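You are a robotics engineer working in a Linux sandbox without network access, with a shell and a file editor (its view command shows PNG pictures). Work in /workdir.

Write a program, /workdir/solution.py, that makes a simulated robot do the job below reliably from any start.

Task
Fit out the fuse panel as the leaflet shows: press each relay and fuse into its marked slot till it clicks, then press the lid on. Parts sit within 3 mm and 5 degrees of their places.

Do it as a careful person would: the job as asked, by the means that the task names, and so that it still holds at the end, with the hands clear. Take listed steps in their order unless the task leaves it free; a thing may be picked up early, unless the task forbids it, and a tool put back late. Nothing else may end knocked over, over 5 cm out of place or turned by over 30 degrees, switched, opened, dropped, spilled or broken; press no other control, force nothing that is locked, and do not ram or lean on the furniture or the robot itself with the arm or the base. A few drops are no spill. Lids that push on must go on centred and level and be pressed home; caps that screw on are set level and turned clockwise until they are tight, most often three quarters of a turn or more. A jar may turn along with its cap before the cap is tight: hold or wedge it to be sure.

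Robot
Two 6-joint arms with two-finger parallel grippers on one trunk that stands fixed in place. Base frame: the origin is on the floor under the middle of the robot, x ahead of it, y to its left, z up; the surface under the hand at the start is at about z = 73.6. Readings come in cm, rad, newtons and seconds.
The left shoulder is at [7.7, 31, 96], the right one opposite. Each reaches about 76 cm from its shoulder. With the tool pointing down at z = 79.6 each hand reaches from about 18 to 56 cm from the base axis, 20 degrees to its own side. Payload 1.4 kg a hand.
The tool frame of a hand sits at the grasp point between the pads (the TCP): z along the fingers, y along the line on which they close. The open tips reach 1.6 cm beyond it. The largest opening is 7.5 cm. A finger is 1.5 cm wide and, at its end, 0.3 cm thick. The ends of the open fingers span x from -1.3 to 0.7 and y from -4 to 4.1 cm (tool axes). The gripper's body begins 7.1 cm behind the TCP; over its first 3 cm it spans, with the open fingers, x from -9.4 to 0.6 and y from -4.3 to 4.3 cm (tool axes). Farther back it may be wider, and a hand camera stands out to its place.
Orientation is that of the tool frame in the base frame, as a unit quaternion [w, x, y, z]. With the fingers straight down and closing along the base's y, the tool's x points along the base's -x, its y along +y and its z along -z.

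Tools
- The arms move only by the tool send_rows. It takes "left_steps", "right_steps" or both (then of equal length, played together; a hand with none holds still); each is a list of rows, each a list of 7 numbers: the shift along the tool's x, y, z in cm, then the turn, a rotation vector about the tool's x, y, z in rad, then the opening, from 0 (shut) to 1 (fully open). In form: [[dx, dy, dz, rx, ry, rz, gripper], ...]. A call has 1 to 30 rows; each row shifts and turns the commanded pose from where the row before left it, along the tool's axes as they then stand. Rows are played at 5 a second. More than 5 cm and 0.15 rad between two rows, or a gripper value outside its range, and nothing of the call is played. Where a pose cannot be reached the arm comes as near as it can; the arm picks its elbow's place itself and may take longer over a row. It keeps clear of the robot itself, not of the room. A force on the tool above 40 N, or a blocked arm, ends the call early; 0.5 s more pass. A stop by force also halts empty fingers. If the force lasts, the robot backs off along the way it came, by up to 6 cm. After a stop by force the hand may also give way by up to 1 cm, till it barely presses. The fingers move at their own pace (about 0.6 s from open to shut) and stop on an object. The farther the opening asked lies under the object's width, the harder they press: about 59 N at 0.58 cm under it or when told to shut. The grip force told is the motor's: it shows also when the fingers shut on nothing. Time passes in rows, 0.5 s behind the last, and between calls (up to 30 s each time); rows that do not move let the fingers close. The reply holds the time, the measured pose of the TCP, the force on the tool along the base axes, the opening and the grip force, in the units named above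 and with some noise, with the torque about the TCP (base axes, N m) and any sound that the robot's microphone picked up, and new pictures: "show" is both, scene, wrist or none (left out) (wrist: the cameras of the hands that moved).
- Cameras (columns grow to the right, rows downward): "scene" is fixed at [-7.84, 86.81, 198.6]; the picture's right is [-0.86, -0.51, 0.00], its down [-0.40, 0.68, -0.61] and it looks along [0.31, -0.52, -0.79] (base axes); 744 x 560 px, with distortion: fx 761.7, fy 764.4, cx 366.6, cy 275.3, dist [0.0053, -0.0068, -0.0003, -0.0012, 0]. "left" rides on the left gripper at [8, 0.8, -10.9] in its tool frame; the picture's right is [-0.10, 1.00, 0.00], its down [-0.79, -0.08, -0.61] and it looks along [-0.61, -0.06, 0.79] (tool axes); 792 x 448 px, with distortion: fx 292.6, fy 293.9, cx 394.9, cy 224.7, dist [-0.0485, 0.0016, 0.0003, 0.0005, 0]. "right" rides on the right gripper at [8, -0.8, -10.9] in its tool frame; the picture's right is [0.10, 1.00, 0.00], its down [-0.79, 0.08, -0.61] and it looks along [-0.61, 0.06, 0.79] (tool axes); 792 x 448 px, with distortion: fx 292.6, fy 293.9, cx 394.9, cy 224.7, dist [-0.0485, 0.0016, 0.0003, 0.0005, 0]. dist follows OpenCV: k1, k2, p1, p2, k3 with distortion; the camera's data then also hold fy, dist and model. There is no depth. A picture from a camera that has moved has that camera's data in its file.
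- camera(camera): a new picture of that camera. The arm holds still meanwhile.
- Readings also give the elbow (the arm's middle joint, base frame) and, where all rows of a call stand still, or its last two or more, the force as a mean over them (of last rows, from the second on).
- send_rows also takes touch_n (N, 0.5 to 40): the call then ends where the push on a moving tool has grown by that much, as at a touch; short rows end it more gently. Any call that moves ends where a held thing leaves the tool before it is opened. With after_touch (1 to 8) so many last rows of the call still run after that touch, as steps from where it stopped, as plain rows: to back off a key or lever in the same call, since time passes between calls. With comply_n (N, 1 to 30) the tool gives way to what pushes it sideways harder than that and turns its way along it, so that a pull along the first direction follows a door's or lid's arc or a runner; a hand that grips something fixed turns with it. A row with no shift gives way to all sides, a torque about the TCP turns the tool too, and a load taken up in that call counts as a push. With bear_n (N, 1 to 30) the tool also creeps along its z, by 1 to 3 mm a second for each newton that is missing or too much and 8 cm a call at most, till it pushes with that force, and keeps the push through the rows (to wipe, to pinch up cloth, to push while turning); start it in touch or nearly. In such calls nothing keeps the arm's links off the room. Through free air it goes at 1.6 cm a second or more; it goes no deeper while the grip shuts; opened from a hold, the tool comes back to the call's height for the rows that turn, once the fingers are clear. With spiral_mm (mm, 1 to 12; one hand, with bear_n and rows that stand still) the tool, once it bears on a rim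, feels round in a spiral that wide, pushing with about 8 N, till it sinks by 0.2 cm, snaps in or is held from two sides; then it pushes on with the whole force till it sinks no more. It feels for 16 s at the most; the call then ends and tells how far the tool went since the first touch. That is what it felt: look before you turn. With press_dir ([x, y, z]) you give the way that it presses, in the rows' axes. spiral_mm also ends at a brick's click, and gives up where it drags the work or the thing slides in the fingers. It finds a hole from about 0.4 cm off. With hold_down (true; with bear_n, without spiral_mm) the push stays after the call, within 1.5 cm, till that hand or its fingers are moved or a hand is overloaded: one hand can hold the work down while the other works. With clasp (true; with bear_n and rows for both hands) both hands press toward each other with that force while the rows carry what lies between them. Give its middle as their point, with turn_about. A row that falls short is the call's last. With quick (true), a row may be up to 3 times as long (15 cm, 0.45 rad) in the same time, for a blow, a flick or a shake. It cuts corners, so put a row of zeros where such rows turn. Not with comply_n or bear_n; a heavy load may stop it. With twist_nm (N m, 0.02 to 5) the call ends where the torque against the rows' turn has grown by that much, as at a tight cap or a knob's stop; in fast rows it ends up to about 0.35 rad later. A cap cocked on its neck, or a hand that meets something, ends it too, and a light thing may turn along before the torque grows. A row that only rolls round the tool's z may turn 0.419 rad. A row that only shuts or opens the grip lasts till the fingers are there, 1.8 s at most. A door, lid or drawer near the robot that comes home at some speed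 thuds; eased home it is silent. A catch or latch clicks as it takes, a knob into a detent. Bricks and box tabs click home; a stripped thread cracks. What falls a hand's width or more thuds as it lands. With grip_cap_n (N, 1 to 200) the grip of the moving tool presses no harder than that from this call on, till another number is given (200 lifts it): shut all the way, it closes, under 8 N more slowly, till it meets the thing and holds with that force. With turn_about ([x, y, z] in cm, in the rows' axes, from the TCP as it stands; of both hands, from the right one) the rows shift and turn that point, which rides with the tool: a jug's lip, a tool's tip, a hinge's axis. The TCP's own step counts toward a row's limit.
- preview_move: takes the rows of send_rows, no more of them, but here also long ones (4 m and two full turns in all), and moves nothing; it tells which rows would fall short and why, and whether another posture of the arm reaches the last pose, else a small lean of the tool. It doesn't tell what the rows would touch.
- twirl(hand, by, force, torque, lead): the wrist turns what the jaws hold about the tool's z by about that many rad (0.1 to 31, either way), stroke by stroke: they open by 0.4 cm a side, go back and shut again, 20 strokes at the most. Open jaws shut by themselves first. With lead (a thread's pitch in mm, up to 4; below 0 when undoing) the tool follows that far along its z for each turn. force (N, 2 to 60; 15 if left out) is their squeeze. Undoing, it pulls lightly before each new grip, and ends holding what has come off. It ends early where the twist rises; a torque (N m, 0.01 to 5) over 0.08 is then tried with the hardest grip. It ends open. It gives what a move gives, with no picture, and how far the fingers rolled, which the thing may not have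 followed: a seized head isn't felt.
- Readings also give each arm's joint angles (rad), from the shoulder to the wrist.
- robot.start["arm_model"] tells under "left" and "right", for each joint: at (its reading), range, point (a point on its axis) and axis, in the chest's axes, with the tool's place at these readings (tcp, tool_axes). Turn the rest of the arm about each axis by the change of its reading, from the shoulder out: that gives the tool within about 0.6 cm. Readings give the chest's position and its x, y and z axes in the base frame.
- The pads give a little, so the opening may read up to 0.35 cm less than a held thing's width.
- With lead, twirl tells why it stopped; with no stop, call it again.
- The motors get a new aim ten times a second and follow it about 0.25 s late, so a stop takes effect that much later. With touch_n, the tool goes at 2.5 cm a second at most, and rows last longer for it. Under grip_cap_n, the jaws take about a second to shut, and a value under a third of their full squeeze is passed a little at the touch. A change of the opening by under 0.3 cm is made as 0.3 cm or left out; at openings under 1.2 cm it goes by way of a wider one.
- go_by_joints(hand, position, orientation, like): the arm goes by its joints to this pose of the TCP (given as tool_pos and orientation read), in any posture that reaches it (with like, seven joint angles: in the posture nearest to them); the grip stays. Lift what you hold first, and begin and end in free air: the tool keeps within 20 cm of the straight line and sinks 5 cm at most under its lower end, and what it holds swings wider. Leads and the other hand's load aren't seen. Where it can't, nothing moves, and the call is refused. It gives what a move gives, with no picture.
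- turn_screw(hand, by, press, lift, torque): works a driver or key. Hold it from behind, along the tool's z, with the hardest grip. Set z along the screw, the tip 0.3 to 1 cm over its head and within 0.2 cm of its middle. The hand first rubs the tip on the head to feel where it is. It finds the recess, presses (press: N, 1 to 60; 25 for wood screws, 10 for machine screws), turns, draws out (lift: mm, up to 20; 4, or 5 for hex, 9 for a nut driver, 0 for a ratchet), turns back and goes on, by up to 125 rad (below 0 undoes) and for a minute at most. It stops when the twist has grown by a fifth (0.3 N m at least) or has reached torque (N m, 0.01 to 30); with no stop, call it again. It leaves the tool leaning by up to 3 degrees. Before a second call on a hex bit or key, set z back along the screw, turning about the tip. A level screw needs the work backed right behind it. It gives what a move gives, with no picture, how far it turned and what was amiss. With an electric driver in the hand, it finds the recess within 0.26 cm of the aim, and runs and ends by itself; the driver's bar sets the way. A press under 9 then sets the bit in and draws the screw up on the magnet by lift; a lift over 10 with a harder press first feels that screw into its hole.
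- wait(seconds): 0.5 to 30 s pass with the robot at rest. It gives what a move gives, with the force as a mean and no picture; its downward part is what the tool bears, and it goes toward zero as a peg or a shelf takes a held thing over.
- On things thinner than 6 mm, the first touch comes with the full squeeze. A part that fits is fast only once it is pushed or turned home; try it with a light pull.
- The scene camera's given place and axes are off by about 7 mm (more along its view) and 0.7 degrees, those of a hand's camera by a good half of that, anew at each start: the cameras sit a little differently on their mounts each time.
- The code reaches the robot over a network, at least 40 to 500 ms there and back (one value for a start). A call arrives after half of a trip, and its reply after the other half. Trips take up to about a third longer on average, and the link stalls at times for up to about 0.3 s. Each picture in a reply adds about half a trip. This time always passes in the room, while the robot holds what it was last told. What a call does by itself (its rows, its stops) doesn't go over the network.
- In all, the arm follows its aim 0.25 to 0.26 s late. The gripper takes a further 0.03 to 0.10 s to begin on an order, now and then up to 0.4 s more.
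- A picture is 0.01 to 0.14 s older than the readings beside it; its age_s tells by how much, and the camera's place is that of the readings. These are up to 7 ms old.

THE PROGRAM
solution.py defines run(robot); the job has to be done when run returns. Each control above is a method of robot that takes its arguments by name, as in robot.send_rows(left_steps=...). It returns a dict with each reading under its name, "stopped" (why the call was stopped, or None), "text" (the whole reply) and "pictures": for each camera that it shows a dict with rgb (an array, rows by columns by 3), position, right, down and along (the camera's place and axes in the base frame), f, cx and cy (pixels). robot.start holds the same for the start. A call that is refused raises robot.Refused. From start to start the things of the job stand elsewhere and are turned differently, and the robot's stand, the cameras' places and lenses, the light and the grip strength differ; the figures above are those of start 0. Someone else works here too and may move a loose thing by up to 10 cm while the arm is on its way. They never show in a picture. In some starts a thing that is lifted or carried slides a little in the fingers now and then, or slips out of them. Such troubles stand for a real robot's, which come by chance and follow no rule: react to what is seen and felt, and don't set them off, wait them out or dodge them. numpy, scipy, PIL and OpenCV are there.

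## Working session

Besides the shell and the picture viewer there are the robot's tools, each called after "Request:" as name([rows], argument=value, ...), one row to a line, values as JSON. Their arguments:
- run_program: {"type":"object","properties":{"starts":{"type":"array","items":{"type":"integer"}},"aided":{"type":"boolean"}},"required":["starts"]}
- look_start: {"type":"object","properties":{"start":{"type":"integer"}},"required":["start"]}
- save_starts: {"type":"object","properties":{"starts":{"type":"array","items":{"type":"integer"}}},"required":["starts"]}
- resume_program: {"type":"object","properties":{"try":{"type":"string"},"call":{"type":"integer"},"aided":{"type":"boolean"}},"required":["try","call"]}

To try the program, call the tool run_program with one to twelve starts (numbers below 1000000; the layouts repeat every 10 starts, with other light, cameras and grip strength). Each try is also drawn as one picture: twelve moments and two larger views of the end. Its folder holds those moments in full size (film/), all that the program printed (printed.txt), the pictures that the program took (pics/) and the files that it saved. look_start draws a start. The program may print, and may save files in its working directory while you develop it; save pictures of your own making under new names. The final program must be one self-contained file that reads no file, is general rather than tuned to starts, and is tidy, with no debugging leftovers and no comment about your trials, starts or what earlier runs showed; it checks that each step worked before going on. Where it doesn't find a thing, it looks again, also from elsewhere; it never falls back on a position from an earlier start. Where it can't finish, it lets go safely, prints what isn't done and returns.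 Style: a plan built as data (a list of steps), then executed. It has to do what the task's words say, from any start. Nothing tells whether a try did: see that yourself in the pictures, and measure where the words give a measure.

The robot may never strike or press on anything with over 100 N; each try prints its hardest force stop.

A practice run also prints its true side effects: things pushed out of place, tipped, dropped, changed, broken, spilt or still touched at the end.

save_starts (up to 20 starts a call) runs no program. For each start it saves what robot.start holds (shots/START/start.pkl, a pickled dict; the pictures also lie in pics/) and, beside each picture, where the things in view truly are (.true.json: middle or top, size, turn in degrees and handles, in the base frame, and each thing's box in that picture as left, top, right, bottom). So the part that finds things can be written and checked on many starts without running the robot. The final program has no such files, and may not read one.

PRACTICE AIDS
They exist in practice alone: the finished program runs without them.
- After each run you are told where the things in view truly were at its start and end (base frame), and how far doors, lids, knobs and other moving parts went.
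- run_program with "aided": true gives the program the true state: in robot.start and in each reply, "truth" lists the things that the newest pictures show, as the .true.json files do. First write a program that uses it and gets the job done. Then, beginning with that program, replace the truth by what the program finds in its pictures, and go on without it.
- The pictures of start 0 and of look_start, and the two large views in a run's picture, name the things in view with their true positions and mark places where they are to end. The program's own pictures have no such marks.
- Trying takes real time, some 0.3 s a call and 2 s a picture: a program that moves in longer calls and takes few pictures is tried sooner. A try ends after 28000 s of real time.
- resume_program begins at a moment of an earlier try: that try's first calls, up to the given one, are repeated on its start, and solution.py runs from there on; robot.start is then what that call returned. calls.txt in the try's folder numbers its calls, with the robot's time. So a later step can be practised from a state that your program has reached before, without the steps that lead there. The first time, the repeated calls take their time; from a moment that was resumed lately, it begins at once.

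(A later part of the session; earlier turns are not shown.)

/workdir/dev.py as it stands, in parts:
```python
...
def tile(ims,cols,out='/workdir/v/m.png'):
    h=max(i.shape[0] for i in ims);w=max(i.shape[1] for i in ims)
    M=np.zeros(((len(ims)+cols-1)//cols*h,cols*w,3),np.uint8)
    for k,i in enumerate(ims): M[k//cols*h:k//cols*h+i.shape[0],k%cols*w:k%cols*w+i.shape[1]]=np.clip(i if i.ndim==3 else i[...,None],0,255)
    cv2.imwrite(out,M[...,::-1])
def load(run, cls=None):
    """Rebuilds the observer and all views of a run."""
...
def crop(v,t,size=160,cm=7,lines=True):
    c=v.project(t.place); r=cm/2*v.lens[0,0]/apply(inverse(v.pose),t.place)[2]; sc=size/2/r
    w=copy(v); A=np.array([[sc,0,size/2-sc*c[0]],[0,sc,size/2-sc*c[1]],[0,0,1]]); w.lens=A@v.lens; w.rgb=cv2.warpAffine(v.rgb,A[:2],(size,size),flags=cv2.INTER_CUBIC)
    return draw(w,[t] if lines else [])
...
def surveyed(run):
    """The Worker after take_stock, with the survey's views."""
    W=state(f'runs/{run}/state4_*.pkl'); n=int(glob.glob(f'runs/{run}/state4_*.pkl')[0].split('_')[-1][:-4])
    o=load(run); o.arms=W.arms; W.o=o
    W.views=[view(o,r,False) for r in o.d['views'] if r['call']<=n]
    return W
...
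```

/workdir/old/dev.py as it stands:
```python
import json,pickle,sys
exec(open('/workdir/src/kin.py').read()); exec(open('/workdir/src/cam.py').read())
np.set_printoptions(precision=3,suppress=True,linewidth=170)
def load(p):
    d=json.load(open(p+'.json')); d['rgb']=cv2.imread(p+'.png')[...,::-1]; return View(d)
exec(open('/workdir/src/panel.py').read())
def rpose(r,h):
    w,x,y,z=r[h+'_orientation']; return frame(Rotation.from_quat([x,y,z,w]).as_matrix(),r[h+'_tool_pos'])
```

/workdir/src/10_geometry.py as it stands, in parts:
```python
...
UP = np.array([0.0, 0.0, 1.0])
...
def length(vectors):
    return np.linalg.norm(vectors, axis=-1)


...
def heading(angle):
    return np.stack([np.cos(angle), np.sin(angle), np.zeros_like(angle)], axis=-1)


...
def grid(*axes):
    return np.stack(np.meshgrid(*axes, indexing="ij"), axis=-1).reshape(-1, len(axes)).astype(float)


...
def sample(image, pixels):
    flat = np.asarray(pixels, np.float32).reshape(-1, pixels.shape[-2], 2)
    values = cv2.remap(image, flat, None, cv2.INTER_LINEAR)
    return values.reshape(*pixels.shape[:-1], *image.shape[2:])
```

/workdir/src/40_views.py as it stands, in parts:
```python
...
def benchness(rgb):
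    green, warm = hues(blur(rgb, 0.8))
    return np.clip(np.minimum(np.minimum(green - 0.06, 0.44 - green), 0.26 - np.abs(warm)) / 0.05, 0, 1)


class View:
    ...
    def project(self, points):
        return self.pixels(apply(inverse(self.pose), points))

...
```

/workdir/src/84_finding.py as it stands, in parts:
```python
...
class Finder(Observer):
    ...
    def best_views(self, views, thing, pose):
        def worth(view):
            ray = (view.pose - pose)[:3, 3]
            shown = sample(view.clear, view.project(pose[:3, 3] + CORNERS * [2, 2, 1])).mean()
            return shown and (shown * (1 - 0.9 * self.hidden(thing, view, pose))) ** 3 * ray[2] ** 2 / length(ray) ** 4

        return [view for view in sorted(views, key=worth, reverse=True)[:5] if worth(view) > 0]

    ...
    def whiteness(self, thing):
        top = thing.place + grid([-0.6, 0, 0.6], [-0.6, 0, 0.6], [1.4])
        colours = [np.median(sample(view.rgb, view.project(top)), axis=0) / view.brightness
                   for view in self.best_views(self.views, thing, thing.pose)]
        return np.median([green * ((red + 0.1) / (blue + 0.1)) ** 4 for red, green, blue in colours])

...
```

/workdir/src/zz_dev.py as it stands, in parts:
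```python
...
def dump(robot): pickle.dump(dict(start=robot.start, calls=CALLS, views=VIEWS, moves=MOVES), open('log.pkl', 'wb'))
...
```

```bash
cd /workdir; grep -E "FAN|MAIN" runs/025_start83/log.txt | awk '{c=substr($1,2)+0} c<210' | sed 's/  */ /g' | cut -c1-140; sed -n '/^def likeness/,/^def best_rect/p' src/70_spotting.py; cat stock.py | head -30; sed -n '/^class View/,$p' src/40_views.py
```

```text
[37 126s] spot FAN [0.85 1.89 0.22] [ 62.82 -41.9 76.66] 0
[37 126s] spot FAN [0.85 1.84 0.29] [ 23.69 -47.56 76.66] 0
[37 126s] spot MAIN [0.78 1.48 0.01] [ 22.4 -54.9 76.66] 0
[37 126s] spot MAIN [0.65 0.84 0. ] [ 7.08 -47.17 76.66] 0
[37 126s] spot MAIN [0.6 0.77 0.01] [21.43 19.82 76.66] 0
[41 170s] spot FAN [0.85 2.24 0.39] [ 22.48 -54.97 76.66] 0
[41 170s] spot FAN [0.85 1.99 0.16] [ 22.48 -54.97 76.66] 1
[41 170s] spot FAN [0.88 1.82 0. ] [ 22.43 -55.01 76.56] 2
[41 170s] spot FAN [0.67 0.99 0. ] [ 22.56 -54.94 77.76] 3
[41 170s] spot FAN [0.55 0.77 0. ] [ 8.91 -52.72 77.76] 3
[41 170s] spot FAN [0.47 0.58 0. ] [ 8.28 -56.96 77.76] 3
[60 222s] MOVE drag FAN right 7.4 lean 37 37 X [ 62.82 -41.9 76.66] [ 62.82 -27.9 76.66] rest 0
[71 250s] SETBACK the FAN is not where it was
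[76 265s] spot FAN [0.85 1.68 0.24] [ 63.11 -27.92 76.66] 0
[76 265s] spot FAN [0.85 1.51 0.11] [ 63.11 -27.92 76.66] 1
[76 265s] spot FAN [0.69 1.08 0.01] [ 75.9 -15.43 76.66] 1
[76 265s] spot FAN [0.68 1.16 0.01] [ 71.68 -41.66 76.66] 1
[76 265s] spot FAN [0.84 1.43 0. ] [ 63.33 -27.91 76.56] 2
[76 265s] spot FAN [0.69 1.11 0. ] [ 71.65 -41.6 76.56] 2
[76 265s] spot FAN [0.66 1.13 0. ] [ 72.22 -38.87 76.56] 2
[76 265s] spot FAN [0.65 0.82 0. ] [ 62.18 -27.39 77.76] 3
[76 265s] spot FAN [0.64 0.88 0. ] [ 70.34 -41.59 77.76] 3
[76 265s] spot FAN [0.56 0.85 0. ] [ 75.69 -15.11 77.76] 3
[76 265s] MOVE carry FAN right 5.0 lean 34 34 X [ 63.11 -27.92 76.66] [ 30. -16. 76.66] rest 0
[145 422s] STEP 5 fit FAN into slot 1 of row 1
[145 422s] MOVE fit FAN right 1.8 lean -42 48 X [ 29.66 -16.2 76.66] [ 56.75 -20.17 80.56] rest 0
[163 464s] STEP 6 fit FAN into slot 2 of row 1
[163 464s] MOVE carry FAN right 3.5 lean -12 -12 X [ 22.48 -54.97 76.66] [ 24. -58. 76.66] rest 0
[170 482s] SETBACK something keeps the fingers from the FAN
[175 496s] spot FAN [0.86 2.21 0.35] [ 22.48 -54.94 76.66] 0
[175 496s] spot FAN [0.86 2.03 0.16] [ 22.48 -54.94 76.66] 1
[175 496s] spot FAN [0.88 1.84 0. ] [ 22.46 -54.98 76.56] 2
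[175 496s] spot FAN [0.76 1.14 0. ] [ 22.4 -54.81 77.76] 3
[175 496s] MOVE carry FAN right 3.6 lean 12 12 X [ 22.48 -54.94 76.66] [ 24. -58. 76.66] rest 0
[187 525s] MOVE fit FAN right 1.4 lean -42 48 X [ 23.87 -57.69 76.66] [ 55.87 -24.48 80.56] rest 0
[203 565s] MOVE fit FAN right 1.2 lean 34 34 [ 21.77 -63.9 77.76] [ 55.87 -24.48 80.56] rest 3
def likeness(view, kind):
    """How much each pixel looks like the upper face of that kind of thing."""
    rgb = blur(view.rgb, 0.7)
    hue, saturation, bright = cv2.split(cv2.cvtColor(rgb, cv2.COLOR_RGB2HSV))
    hue_range, saturations, brightnesses = LOOKS[kind]
    tint = inside((hue + 60) % 360 - 60, hue_range, 5) if hue_range else inside(hues(rgb)[0], (-0.1, 0.075), 0.04)
    return tint * inside(saturation, saturations, 0.1) * inside(bright / view.brightness, brightnesses, 0.3)


def best_rectangle(chart, half):
"""stock.py RUN: compares found things (cache) with truth"""
from dev import *
for f in sorted(glob.glob(f'runs/{sys.argv[1]}_start*/log.pkl')):
    S=f.split('start')[1].split('/')[0]; W=state(f'cache/{S}.pkl'); d=pickle.load(open(f,'rb'))
    T={}
    for r in [d['start']]+[c[1] for c in d['calls'][:36]]:
        for t in r.get('truth',[]):
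            if t['name'] in('relay','maxi fuse','fuse panel lid'): T[(t['name'],*np.round(t['centre'][:2]))]=t
    T=list(T.values()); P=np.array([true_pose(t)[0] for t in T]); Y=[true_pose(t)[1] for t in T]
    things=[t for t in W.bench.things if t.shape in(FUSE,RELAY,LID)]; Q=np.array([t.place for t in things])
    c=Q[:,0]+1j*Q[:,1]; p=P[:,0]+1j*P[:,1]; a,b=1,0
    for _ in range(5):
        k=np.abs((a*c+b)[:,None]-p).argmin(1); e=np.abs(a*c+b-p[k]); g=e<max(1,2*np.median(e))
        a=((p[k]-p[k][g].mean())*np.conj(c-c[g].mean()))[g].sum(); a/=abs(a); b=p[k][g].mean()-a*c[g].mean()
    bad=[]
    for t,j,x in zip(things,k,e):
        dy=(np.degrees(np.arctan2(-t.pose[1,2],-t.pose[0,2])+np.angle(a)-Y[j])+180)%360-180 if t.shape is not LID else 0
        if x>.8 or abs(dy)>15: bad.append((t.kind,t.place[:2].round(),round(x,1),round(dy),'lost'*bool(t.lost)))
    print(S,len(W.bench.things),f'med {np.median(e):.2f}',[t.kind for t in things if t.lost],bad,'MAIN',[tuple(apply(inverse(W.panel.pose),t.place)[:2].round().tolist()) for t in things if t.kind=='MAIN'])
class View:
    """A hand camera's picture, freed of lens distortion and colour cast, with the gripper masked out."""

    def __init__(self, picture, arm):
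        raw = np.ascontiguousarray(picture["rgb"], np.uint8)
        self.size = raw.shape[1::-1]
        self.lens = np.array([[picture["f"], 0, picture["cx"]],
                              [0, picture.get("fy", picture["f"]), picture["cy"]], [0, 0, 1]], float)
        distortion = np.array(picture.get("dist", np.zeros(5)), float)
        maps = cv2.initUndistortRectifyMap(self.lens, distortion, None, self.lens, self.size, cv2.CV_32FC1)
        self.rgb = self.balanced(cv2.remap(raw, *maps, cv2.INTER_CUBIC, borderMode=cv2.BORDER_REPLICATE))
        coarse = self.rgb[::4, ::4]
        self.brightness = np.median(np.append(coarse[benchness(coarse) > 0.9, 1], 85))
        self.arm, self.trail, self.width = arm, arm.trail, arm.width
        self.joints = arm.nominal.solve(camera_pose(picture) @ inverse(arm.nominal_mount))
        self.sighting = None
        self.correct()

    def correct(self):
        """Takes over what is known by now of the arm's errors."""
        self.pose = self.arm.camera(self.joints, self.trail, self.arm.errors)
        self.tool = self.pose @ inverse(self.arm.mount)
        rail = max(4.6, self.width / 2 + 2.6)
        body = np.vstack([grid([-9.4, 0.6], [-5, 5], [-10, -7]), grid([0.6], [-rail, rail], [-6.4, -7])])
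        self.clear = np.ones(self.size[::-1], np.uint8)
        for piece in finger_outline(self.width, -1), finger_outline(self.width, 1), body:
            fill_hull(self.clear, self.project(apply(self.tool, (piece[:, None] + 0.12 * CORNERS).reshape(-1, 3))), 0)

    @staticmethod
    def balanced(rgb):
        """The bench is neither warm nor cool, and grey things are not green."""
        small = cv2.resize(rgb, None, fx=0.25, fy=0.25, interpolation=cv2.INTER_AREA).astype(float)
        green, warm = hues(small)
        bench = (green > 0.11) & (np.abs(warm) < 0.3)
        cast = np.median(np.log((small[bench, 0] + 1) / (small[bench, 2] + 1))) if bench.sum() > 100 else 0
        gains = np.exp([-cast / 2, 0, cast / 2])
        green, warm = hues(small * gains)
        grey = (np.abs(green) < 0.08) & (np.abs(warm) < 0.15) & (small[..., 1] > 25)
        gains[1] -= np.percentile(green[grey], 40) if grey.sum() > 100 else 0
        return cv2.transform(rgb, np.diag(gains))

    def pixels(self, local):
        point = np.asarray(local) @ self.lens.T
        return point[..., :2] / np.maximum(point[..., 2:], 0.5)

    def project(self, points):
        return self.pixels(apply(inverse(self.pose), points))

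    def from_above(self, image, to_world, size):
        """The image as it falls on a plane; to_world takes the plane's pixels to points."""
        warp = self.lens @ inverse(self.pose)[:3] @ to_world
        flat = cv2.warpPerspective(image, warp, size, flags=cv2.INTER_LINEAR | cv2.WARP_INVERSE_MAP)
        flat[np.add.outer(warp[2, 1] * np.arange(size[1]), warp[2, 0] * np.arange(size[0])) + warp[2, 2] < 1] = 0
        return flat
```

```bash
cd /workdir && cat > pale.py <<'E'
"""collects crops + samples of pale relays from survey views"""
from dev import *
from multiprocessing import Pool
cv2.setNumThreads(1)
def f(run):
    try: W=surveyed(run)
    except Exception as e: return []
    T=[t for t in W.o.d['start'].get('truth',[]) if t['name']=='relay']
    for c in W.o.d['calls'][:30]:
        if len(T)<5: T=[t for t in c[1].get('truth',[]) if t['name']=='relay']
    if len(T)<5: return []
    out=[]
    for t in W.bench.things:
        if t.kind in('FAN','MAIN'):
            k=np.argmin([length(np.array(x['centre'])-t.place) for x in T]); vs=[]
            for v in W.best_views(W.views,t,t.pose):
                top=t.place+grid([-.6,0,.6],[-.6,0,.6],[1.4]); ring=t.place+3.5*heading(np.arange(24)*np.pi/12)-1.4*UP
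                ring=np.vstack([ring,t.place+5*heading(np.arange(24)*np.pi/12)-1.4*UP]); px=sample(v.rgb,v.project(ring)); b=benchness(px[None])[0]>.9
                vs.append(dict(top=np.median(sample(v.rgb,v.project(top)),0),glob=v.brightness,ring=px[b,1],im=crop(v,t,64,9,False),d=(v.pose-t.pose)[:3,3],arm=v.arm.name))
            out.append(dict(run=run,main=k==2,said=t.kind,w=W.whiteness(t),views=vs))
    return out
if __name__=='__main__':
    runs={f.split('start')[1].split('/')[0]:f.split('/')[1] for f in sorted(glob.glob('runs/0[12]*/state4_*.pkl')) if int(f.split('_')[-1][:-4])>0 and f[5:8]>='019'}
    with Pool(2) as p: R=[r for r in p.map(f,runs.values(),1) if r]
    pickle.dump(R,open('v/pale.pkl','wb'))
    for r in R: print(r[0]['run'][9:],sorted((bool(x['main']),round(float(x['w']),2)) for x in r),end=' | ')
E
python3 pale.py | sed 's/(False, //g; s/(True, /M/g; s/)//g'; python3 - <<'E'
from dev import *
R=pickle.load(open('v/pale.pkl','rb'))
def gap(r): return max(x['w'] for x in r if x['main'])/max(x['w'] for x in r if not x['main'])
ims=[]
for r in sorted((r for r in R if any(x['main'] for x in r)),key=gap)[:9]:
    for x in sorted(r,key=lambda x:x['main']): ims+=([v['im'] for v in x['views']]+[np.zeros((64,64,3))]*6)[:6]
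tile(ims,18)
E
```

```text
11 [2.45, 2.51, M3.42] | 14 [2.28, 2.31, M4.64] | 18 [2.1, 2.32, M3.72] | 19 [2.14, 2.68, M5.13] | 2 [2.45, 2.76, M3.84] | 20 [2.46, 2.6, M5.28] | 43 [1.94, 2.22, M3.92] | 5 [1.75, 1.87, M2.91] | 57 [1.76, 2.13, M3.63] | 6 [2.99, 3.0, M4.89] | 0 [1.82, 1.84, M2.76] | 1 [2.32, 2.52, M5.11] | 12 [1.94, 2.01, M3.41] | 15 [2.34, 2.58, M4.69] | 3 [1.76, 2.16, M3.75] | 4 [2.17, 2.53, M4.46] | 45 [2.69, 2.97, M6.17] | 16 [2.79, 3.23, M5.45] | 7 [2.23, 2.24, M3.86] | 9 [1.82, 2.1, M3.42] | 21 [2.13, 2.23, M3.06] | 22 [2.01, 2.22, M3.46] | 25 [2.53, 2.62, M5.85] | 30 [1.92, 2.1, M3.18] | 38 [2.22, 2.74, M4.73] | 64 [2.39, 2.56, M6.12] | 79 [1.7, 1.88, M2.2] | 83 [1.53, 1.77, M0.0] | 
```

View /workdir/v/m.png

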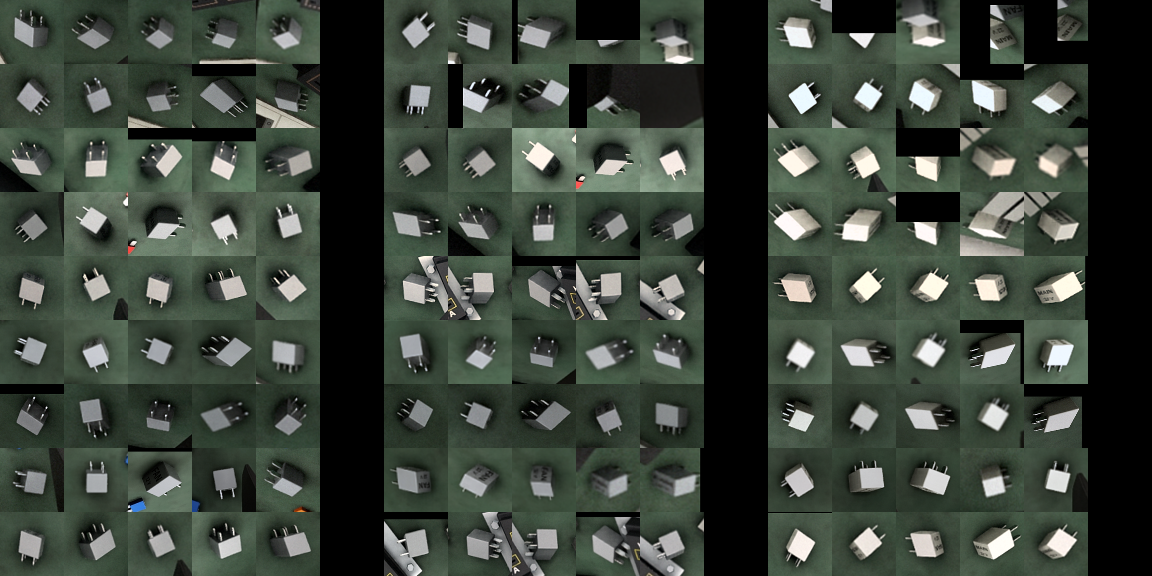

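```bash
cd /workdir && wc -l src/* && cat src/10_geometry.py src/20_things.py src/30_arm.py
```

```text
   112 src/10_geometry.py
    75 src/20_things.py
   268 src/30_arm.py
    74 src/40_views.py
   153 src/50_panel.py
   135 src/60_bench.py
   156 src/70_spotting.py
    86 src/80_moving.py
   186 src/82_looking.py
   138 src/84_finding.py
   216 src/86_planning.py
   123 src/90_handling.py
   104 src/94_fitting.py
   173 src/99_run.py
   117 src/zz_dev.py
  2116 total
"""Fits out the fuse panel: the relays, the two rows of fuses, then the lid.

Lengths are in cm, angles in rad, forces in N. A pose is a 4 x 4 matrix in the base frame.
"""
import re
from contextlib import suppress
from copy import copy
from dataclasses import dataclass
from itertools import product

import cv2
import numpy as np
from scipy.optimize import least_squares
from scipy.spatial.transform import Rotation

# ---------------------------------------------------------------- geometry

UP = np.array([0.0, 0.0, 1.0])
CORNERS = np.array(list(product((-1.0, 1.0), repeat=3)))


class Setback(Exception):
    """A step did not work out; looking again and planning anew may help."""


def length(vectors):
    return np.linalg.norm(vectors, axis=-1)


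def unit(vectors):
    return vectors / np.maximum(length(vectors), 1e-12)[..., None]


def rot(vectors):
    vectors = np.array(vectors, float)
    return Rotation.from_rotvec(vectors.reshape(-1, 3)).as_matrix().reshape(*vectors.shape, 3)


def rotvec(pose):
    return Rotation.from_matrix(pose[..., :3, :3]).as_rotvec()


def frame(axes=np.eye(3), origin=(0, 0, 0)):
    pose = np.zeros((*np.broadcast_shapes(np.shape(axes)[:-2], np.shape(origin)[:-1]), 4, 4))
    pose[..., :3, :3], pose[..., :3, 3], pose[..., 3, 3] = axes, origin, 1
    return pose


def inverse(pose):
    back = np.swapaxes(pose[..., :3, :3], -1, -2)
    return frame(back, -(back @ pose[..., :3, 3:])[..., 0])


def apply(pose, points):
    points = np.asarray(points, float)
    origin = pose[..., :3, 3] if points.ndim == 1 else pose[..., None, :3, 3]
    return points @ np.swapaxes(pose[..., :3, :3], -1, -2) + origin


def shifted(pose, shift):
    return frame(pose[..., :3, :3], pose[..., :3, 3] + shift)


def raised(pose, height):
    return shifted(pose, np.multiply.outer(height, UP))


def nudge(pose, step):
    """The pose after a shift and a turn along its own axes."""
    return pose @ frame(rot(step[..., 3:]), step[..., :3])


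def difference(pose, other):
    """The step that nudges the pose onto the other."""
    between = inverse(pose) @ other
    return np.concatenate([between[..., :3, 3], rotvec(between)], axis=-1)


def heading(angle):
    return np.stack([np.cos(angle), np.sin(angle), np.zeros_like(angle)], axis=-1)


def level_pose(yaw, origin=(0, 0, 0)):
    return frame(rot(np.multiply.outer(yaw, UP)), origin)


def tool_axes(yaw, lean):
    """Fingers down, camera on the side opposite to yaw; lean swings the tips toward yaw."""
    ahead, lean = heading(yaw), np.asarray(lean)[..., None]
    z = np.sin(lean) * ahead - np.cos(lean) * UP
    y = np.broadcast_to(np.cross(UP, ahead), z.shape)
    return np.stack([np.cross(y, z), y, z], axis=-1)


def grid(*axes):
    return np.stack(np.meshgrid(*axes, indexing="ij"), axis=-1).reshape(-1, len(axes)).astype(float)


def blur(image, sigma):
    return cv2.GaussianBlur(np.asarray(image, np.float32), (0, 0), sigma)


def fill_hull(image, pixels, value):
    hull = cv2.convexHull(np.round(np.clip(pixels, -5000, 5000) * 16).astype(np.int32).reshape(-1, 2))
    cv2.fillConvexPoly(image, hull, value, shift=4)
    return image


def sample(image, pixels):
    flat = np.asarray(pixels, np.float32).reshape(-1, pixels.shape[-2], 2)
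    values = cv2.remap(image, flat, None, cv2.INTER_LINEAR)
    return values.reshape(*pixels.shape[:-1], *image.shape[2:])
# ---------------------------------------------------------------- the things of the job


class Shape:
    """A thing made of boxes (centre, half size). The first is its body; z is up once it is fitted.

    Its rests are the poses in which it can lie on a level top, given as quarter turns about x, y and z.
    Its grip is the box by which it is held; it is lifted and lowered straight by its hover height.
    """

    def __init__(self, *boxes, rests=((0, 0, 0),), grip=0, hover=5.0):
        self.boxes, self.hover = np.array(boxes, float), hover
        self.body, self.grip, self.half = self.boxes[0], self.boxes[grip], self.boxes[0, 1]
        self.corners = self.boxes[:, :1] + CORNERS * self.boxes[:, 1:]
        self.points = np.vstack([centre + grid(*(np.linspace(-h, h, 2 + int(h / 1.5)) for h in half))
                                 for centre, half in self.boxes])
        turned = frame(Rotation.from_euler("XYZ", np.array(rests) * np.pi / 2).as_matrix())
        self.rests = raised(turned, -apply(turned, self.points)[..., 2].min(axis=-1))


@dataclass(eq=False)
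class Thing:
    """A lost thing has to be searched for; a vouched one is taken to be in its place, whatever a picture shows."""

    kind: str
    shape: Shape
    pose: np.ndarray
    seated: bool = False
    clicked: bool = False
    lost: bool = False
    vouched: bool = False
    doubts: int = 0
    slides: int = 0

    @property
    def place(self):
        return self.pose[:3, 3]

    @property
    def small(self):
        return self.shape in (FUSE, RELAY)

    @property
    def rest(self):
        return np.argmax(self.shape.rests[:, 2, :3] @ self.pose[2, :3])


PITCH = 4.4
PANEL_HALF = np.array([6.6, 11.0])
PANEL_HEIGHT = 4.0
SEAT_DEPTH = 1.2
PANEL = Shape(((0, 0, -2), (6.6, 11, 2)), ((0, 0, -3.5), (6.6, 13.2, 0.5)), ((7.6, 0, -2.3), (1, 1.3, 1.3)))
FUSE = Shape(((0, 0, 0), (0.45, 1.45, 1.05)), *(((0, y, -1.65), (0.04, 0.4, 0.6)) for y in (-0.8, 0.8)),
             rests=[(0, -1, 0)])
RELAY = Shape(((0, 0, 0), (1.4, 1.4, 1.3)), *(((x, y, -1.9), (0.04, 0.32, 0.6)) for x, y in grid([-0.8, 0.8], [-0.8, 0.8])),
              rests=[(0, -1, 1), (0, -1, 0), (0, 2, 0), (0, 0, 0)])
LID = Shape(((0, 0, 0), (7, 11.4, 2.5)), ((0, 0, 3.5), (0.8, 3, 1)), grip=1, hover=9.0)
STANDS = Shape(((0, 0, 0), (5, 10.5, 0.9))), Shape(((0, 0, 0), (2.6, 10, 0.9)))
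COLOURS = {
    "FAN": (150, 150, 150), "MAIN": (225, 225, 220), "PUMP": (150, 90, 55),
    "20 A": (235, 215, 50), "30 A": (65, 185, 75), "40 A": (240, 140, 45),
    "50 A": (205, 50, 40), "60 A": (50, 110, 205),
}
LEAFLET = [["FAN", "FAN", "MAIN", "PUMP", "PUMP"],
           ["60 A", "40 A", "50 A", "40 A", "60 A"],
           ["20 A", "30 A", "30 A", "50 A", "20 A"]]


def shape_of(kind):
    return LID if kind == "lid" else RELAY if kind in LEAFLET[0] else FUSE


def slot_centre(row, column):
    """Panel axes: x to the relay row, y to the left, z up from its top."""
    return np.array([(1 - row) * PITCH, (2 - column) * PITCH, 0.0])
# ---------------------------------------------------------------- the arms

FULL_OPENING = 7.5
FINGERTIP = np.array([0, 0, 1.6])
JOINT_GAINS = np.array([80.0, 80, 80, 10, 10, 10])
JOINT_SLACK = np.array([3, 8, 6, 6, 4, 6]) * 1e-3
JOINT_FLEX = np.array([0.7, 0.7, 0.7, 4, 3, 3]) * 1e-3
JOINT_PLAY = 0.0022
# An arm's errors, in sixes: joint offsets, camera mount, joint flex, joint play, shoulder mount.
USUAL_ERRORS = np.array([*[0] * 12, *JOINT_FLEX, *JOINT_PLAY * np.array([1, 0, 0, 1, 1, 0.5]), 0, 0, 0, 0, -0.017, 0])
ERROR_SPREAD = np.append(np.repeat([0.035, 0.4, 0.006, 0.001, 0.002, 0.001], [6, 3, 3, 3, 3, 6]),
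                         [0.1, 0.2, 0.1, 0.004, 0.008, 0.001])


class Kinematics:
    """Joints: swing, shoulder, elbow, pitch, bend, roll."""

    def __init__(self, model, chest):
        self.used = [i for i, axis in enumerate(model["axis"]) if length(axis) > 0.5]
        points = apply(chest, np.array(model["point"])[self.used])
        axes = unit(np.array(model["axis"])[self.used] @ chest[:3, :3].T)
        self.home = chest @ frame(rot(rotvec(np.transpose(model["tool_axes"]))), model["tcp"])
        self.base = np.append(points[0, :2], points[1, 2])
        wrist = points[5] + axes[5] * ((points[4] - points[5]) @ axes[5])
        self.root = frame(origin=self.base)
        self.links = length(np.diff([self.base, *points[1:4], wrist], axis=0))
        self.wrist = apply(inverse(self.home), wrist)
        self.rest = self.solve(self.home)
        self.signs = np.sign((self.chain(self.rest)[2] * axes).sum(axis=1))
        self.at = np.array(model["at"])
        self.low, self.high = np.sort([self.from_readings(end) for end in np.transpose(model["range"])], axis=0)
        self.low[2] = 0.15

    def from_readings(self, readings):
        return self.rest + (readings - self.at)[self.used] * self.signs

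    def solve(self, pose):
        offset, upper, fore, neck = self.links
        pose = inverse(self.root) @ pose
        wrist = apply(pose, self.wrist)
        swing = np.arctan2(wrist[..., 1], wrist[..., 0])
        c, s = np.cos(swing)[..., None], np.sin(swing)[..., None]
        out, side = c * pose[..., 0, :3] + s * pose[..., 1, :3], c * pose[..., 1, :3] - s * pose[..., 0, :3]
        pitch = np.arctan2(out[..., 2], pose[..., 2, 2]) % (2 * np.pi)
        ahead = length(wrist[..., :2]) - offset - neck * np.sin(pitch)
        above = wrist[..., 2] - neck * np.cos(pitch)
        span = np.hypot(ahead, above)
        elbow = np.arccos(np.clip((span ** 2 - upper ** 2 - fore ** 2) / (2 * upper * fore), -1, 1))
        shoulder = np.arctan2(ahead, above) - np.arctan2(fore * np.sin(elbow), upper + fore * np.cos(elbow))
        bend, roll = np.arcsin(np.clip(side[..., 2], -1, 1)), np.arctan2(side[..., 0], side[..., 1])
        return np.stack([swing, shoulder, elbow, pitch - shoulder - elbow, bend, roll], -1)

    def chain(self, joints):
        """The tool pose, and a point on each joint's axis with that axis."""
        up, base = self.root[:3, 2], self.root[:3, 3]
        out, side = (heading(joints[..., 0] + turn) @ self.root[:3, :3].T for turn in (0, np.pi / 2))
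        points = [base + 0 * out, base + self.links[0] * out]
        for link in (1, 2, 3):
            pitch = joints[..., 1:link + 1].sum(axis=-1, keepdims=True)
            along = np.sin(pitch) * out + np.cos(pitch) * up
            points.append(points[-1] + self.links[link] * along)
        bend, roll = joints[..., 4:5], joints[..., 5:6]
        x = np.cross(side, along)
        y, z = np.cos(bend) * side - np.sin(bend) * along, np.cos(bend) * along + np.sin(bend) * side
        axes = np.stack([np.cos(roll) * x + np.sin(roll) * y, np.cos(roll) * y - np.sin(roll) * x, z], -1)
        return (frame(axes, points[-1] - axes @ self.wrist), np.stack(points + points[-1:], -2),
                np.stack([up + 0 * out, side, side, side, -x, z], -2))

    def forward(self, joints):
        return self.chain(joints)[0]

    def margin(self, joints):
        stretch = 0.6 * (joints[..., 2] ** 2 - self.low[2] ** 2)
        return np.minimum(np.minimum(joints - self.low, self.high - joints).min(axis=-1), stretch)

    def within(self, joints, margin):
        return np.clip(joints, self.low + margin, self.high - margin)

    def jacobian(self, joints, point=(0, 0, 0)):
        tool, points, axes = self.chain(joints)
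        return np.cross(axes, apply(tool, point) - points).T

    def gravity(self, joints):
        """The rough torque of the arm's weight about each joint."""
        tool, points, axes = self.chain(joints)
        middles = (points[..., 1:, :] + points[..., :-1, :]) / 2
        centres = np.concatenate([middles, apply(tool, [[-4.6, 0, -9]])], axis=-2)
        weights = np.triu(np.ones(6)) * [0, 0.118, 0.098, 0.044, 0.039, 0.059]
        levers = weights @ centres - weights.sum(axis=1)[:, None] * points
        return (np.cross(UP, levers) * axes).sum(axis=-1)


def finger_outline(opening, side):
    inner = np.array([[0.7, 0, 1.6], [-0.8, 0, 1.6], [0.6, 0, -6.5], [-9.4, 0, -5.3]])
    outer = inner + np.outer([0.3, 0.3, 2.6, 0.6], [0, 1, 0])
    return (np.vstack([inner, outer]) + [0, opening / 2, 0]) * [1, side, 1]


def hand_balls(opening):
    """Balls (x, y, z, radius) that fill the hand; those far from the tips include some room to spare."""
    finger = np.array([[0.45, 0.1, 1.35, 0.2], [-0.55, 0.1, 1.35, 0.2], [0.4, 0.25, 0, 0.3], [-2, 0.2, 0, 0.25],
                       [0.2, 0.5, -1.8, 0.55], [-2, 0.5, -1.8, 0.5], [-4.2, 0.45, -1.9, 0.45],
                       [-0.1, 1, -4, 1], [-3.4, 0.9, -4, 0.95], [-6.3, 0.8, -4.1, 0.85],
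                       [-0.4, 1.6, -6.4, 1.6], [-4.4, 1.3, -6.2, 1.3], [-8.4, 1, -6.1, 1.1]])
    finger[:, 1] += opening / 2
    body = [[x, y, -8.5, 1.9] for x in (-7.6, -4.4, -1.2) for y in (-3, 0, 3)]
    return np.vstack([finger, finger * [1, -1, 1, 1], body,
                      grid([-8.6], [-3.6, 3.6], [-7.6], [1.3]), [[-4.4, 0, -12.5, 3.6], [4, 0, -11.5, 1.5], [8.6, 0, -11.7, 2.3]]])


class Arm:
    """Moves one arm by its joints, and knows how its readings differ from the truth."""

    def __init__(self, robot, name, chest):
        start = robot.start
        self.robot, self.name = robot, name
        self.nominal = Kinematics(start["arm_model"][name], chest)
        self.nominal_mount = inverse(self.nominal.home) @ camera_pose(start["pictures"][name])
        self.adopt(USUAL_ERRORS)
        self.joints = self.command = self.nominal.rest
        self.trail, self.clicked, self.adrift = np.zeros(6), False, False
        self.take(start)
        self.opening = min(self.width, FULL_OPENING)
        self.load = self.hold = self.imprint = None

    def adopt(self, errors):
        self.errors = errors
        self.mount = nudge(self.nominal_mount, errors[6:12])
        self.kin = copy(self.nominal)
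        self.kin.root = nudge(self.nominal.root, errors[24:])
        self.kin.low, self.kin.high = self.nominal.low + errors[:6], self.nominal.high + errors[:6]
        self.kin.low[2] = max(self.kin.low[2], self.nominal.low[2])

    def take(self, reply):
        joints = self.nominal.from_readings(reply[f"{self.name}_joint angles"])
        miss = reply[f"{self.name}_tool_pos"] - self.nominal.forward(joints)[:3, 3]
        joints = joints + np.linalg.pinv(self.nominal.jacobian(joints)) @ miss
        self.trail = np.clip(self.trail + (joints - self.joints) / JOINT_PLAY, -1, 1)
        self.joints, self.reply = joints, reply
        self.width = reply[f"{self.name}_width"]
        for sound in re.findall("snap|pop", " ".join(re.findall("heard.*", reply.get("text", "")))):
            self.clicked = sound == "snap"

    def misreading(self, joints, trail, errors):
        """What offsets, flex and play add to the joints' readings."""
        weight = self.nominal.gravity(joints + errors[:6])
        pulled = np.tanh(weight / 0.1)
        return errors[:6] + errors[12:18] * weight + errors[18:24] * (pulled - (1 - np.abs(pulled)) * trail)

    def camera(self, joints, trail, errors):
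        footing = nudge(self.nominal.root, errors[24:]) @ inverse(self.nominal.root)
        tool = footing @ self.nominal.forward(joints + self.misreading(joints, trail, errors))
        return tool @ nudge(self.nominal_mount, errors[6:12])

    @property
    def posture(self):
        return self.joints + self.misreading(self.joints, self.trail, self.errors)

    @property
    def pose(self):
        return self.kin.forward(self.posture)

    def reading_at(self, posture):
        return posture - self.misreading(posture - self.errors[:6], self.trail, self.errors)

    def balls(self, postures, opening):
        """The centres and radii of balls that fill the hand and the arm."""
        tool, points, axes = self.kin.chain(postures)
        hand = hand_balls(opening)
        shares = np.array([[0.5, 0.5, 0, 0], [0.25, 0.75, 0, 0], [0, 1, 0, 0], [0, 0.7, 0.3, 0],
                           [0, 0.35, 0.65, 0], [0, 0, 1, 0], [0, 0, 0, 1]])
        motor = points[..., 4:5, :] + 5.5 * axes[..., 4:5, :]
        centres = np.concatenate([apply(tool, hand[:, :3]), motor, shares @ points[..., 1:5, :]], axis=-2)
        return centres, np.append(hand[:, 3], [3.8, 4, 4, 5, 5, 4.5, 4.5, 4])

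    def play(self, commands, **options):
        """Sends joint commands as rows, splitting those that are too long."""
        way = np.vstack([self.command, self.nominal.within(commands, 0.01)])
        poses = self.nominal.forward(way)
        splits = 1 + (length(difference(poses[:-1], poses[1:]).reshape(-1, 2, 3)) / [4.5, 0.14]).max(axis=1).astype(int)
        commands = np.vstack([np.linspace(a, b, n + 1)[1:] for a, b, n in zip(way, way[1:], splits)])
        for first in range(0, len(commands), 30):
            batch = commands[first:first + 30]
            poses = self.nominal.forward(np.vstack([self.command, batch]))
            rows = [[*step.round(6).tolist(), self.opening / FULL_OPENING] for step in difference(poses[:-1], poses[1:])]
            last = first + 30 >= len(commands)
            try:
                self.take(self.robot.send_rows(**{f"{self.name}_steps": rows}, **(options if last else {})))
            except self.robot.Refused as refusal:
                raise Setback(f"the {self.name} arm refused a move") from refusal
            self.command = batch[-1]
            text, stopped = self.reply["text"], self.reply["stopped"]
            if stopped or "out of reach" in text:
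                self.command, self.adrift = self.joints, True
                self.anchor()
                raise Setback(f"the {self.name} arm stopped: {stopped or 'out of reach'}")

    def anchor(self):
        """Rows count from a pose that is not told, drifts, and jumps at a stop. This sets it to the present command."""
        pose = self.nominal.forward(self.command)
        quaternion = np.roll(Rotation.from_matrix(pose[:3, :3]).as_quat(), 1)
        with suppress(self.robot.Refused):
            self.take(self.robot.go_by_joints(hand=self.name, position=pose[:3, 3].tolist(), orientation=quaternion.tolist(),
                                              like=list(self.reply[f"{self.name}_joint angles"])))
            self.adrift = False

    def follow(self, commands, speed=1.0, still=0, **options):
        """Runs through the commands, easing in and out."""
        corners = np.array([self.command, *commands])
        way = np.vstack([np.linspace(a, b, 8, endpoint=False) for a, b in zip(corners, corners[1:])] + [corners[-1]])
        poses = self.nominal.forward(way)
        steps = difference(poses[:-1], poses[1:])
        rows = np.max([length(steps[:, :3]) / 3.8, length(steps[:, 3:]) / 0.135,
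                       np.abs(np.diff(way, axis=0)).max(axis=1) / 0.16], axis=0) / speed
        done = np.append(0, np.cumsum(rows + 1e-9))
        count = int(np.ceil(done[-1] + min(2.6, 3.2 * np.sqrt(done[-1]))))
        pace = np.minimum(np.minimum(np.arange(count) + 1, np.arange(count)[::-1] + 0.3), 3)
        marks = np.cumsum(pace) / pace.sum() * done[-1]
        timed = np.transpose([np.interp(marks, done, joint) for joint in way.T])
        self.play([*timed, *[corners[-1]] * still], **options)

    def aim(self, pose):
        return self.reading_at(self.kin.solve(pose))

    def slide(self, pose, speed=0.5, **options):
        """Goes straight to a near pose, leading each joint by its slack."""
        here = self.pose
        commands = self.aim(nudge(here, np.outer(np.linspace(0.25, 1, 4), difference(here, pose))))
        way = np.clip((commands[-1] - self.joints) / 0.002, -1, 1)
        resting = np.clip(self.command - self.joints, -0.6 * JOINT_SLACK, 0.6 * JOINT_SLACK)
        self.follow(commands + JOINT_SLACK * way + (1 - np.abs(way)) * resting, speed, **options)

    def strain(self, posture, force, point):
        """The torques that a push at a point of the tool takes, and how far the readings run ahead under them."""
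        torque, weight = self.kin.jacobian(posture, point).T @ force / 100, self.nominal.gravity(posture)
        return torque, JOINT_FLEX * torque + JOINT_PLAY * (np.tanh(weight / 0.1) - np.tanh((weight - torque) / 0.1))

    def pushing(self, pose, force, point=FINGERTIP):
        """The command under which the soft joints, at that pose, push with that force."""
        posture = self.kin.solve(pose)
        torque, ahead = self.strain(posture, force, point)
        return self.reading_at(posture) + ahead + torque / JOINT_GAINS

    def pose_under(self, force, point=FINGERTIP):
        return self.kin.forward(self.posture - self.strain(self.posture, force, point)[1])

    def ramp(self, *legs, **options):
        """Goes evenly through (command, rows) legs."""
        commands = [self.command]
        for command, rows in legs:
            commands += list(np.linspace(commands[-1], command, rows + 1)[1:])
        self.play(commands[1:], **options)

    def stroke(self, poses, force, point=FINGERTIP):
        """Bears on something with that force and moves along the poses, one to a row."""
        postures = self.kin.solve(poses)
        leads = JOINT_SLACK * np.clip(np.diff(postures, axis=0, prepend=postures[:1]) / 0.0015, -1, 1)
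        commands = np.array([self.pushing(pose, force, point) for pose in poses])
        self.ramp((commands[0], 3), *((command, 1) for command in (commands + leads)[1:]), (commands[-1], 2))

    def set_opening(self, opening, **options):
        self.opening = float(min(opening, FULL_OPENING))
        self.play([self.command], **options)

    def look(self):
        if self.name not in self.reply["pictures"]:
            self.play([self.command], show="wrist")
        return View(self.reply["pictures"][self.name], self)
```

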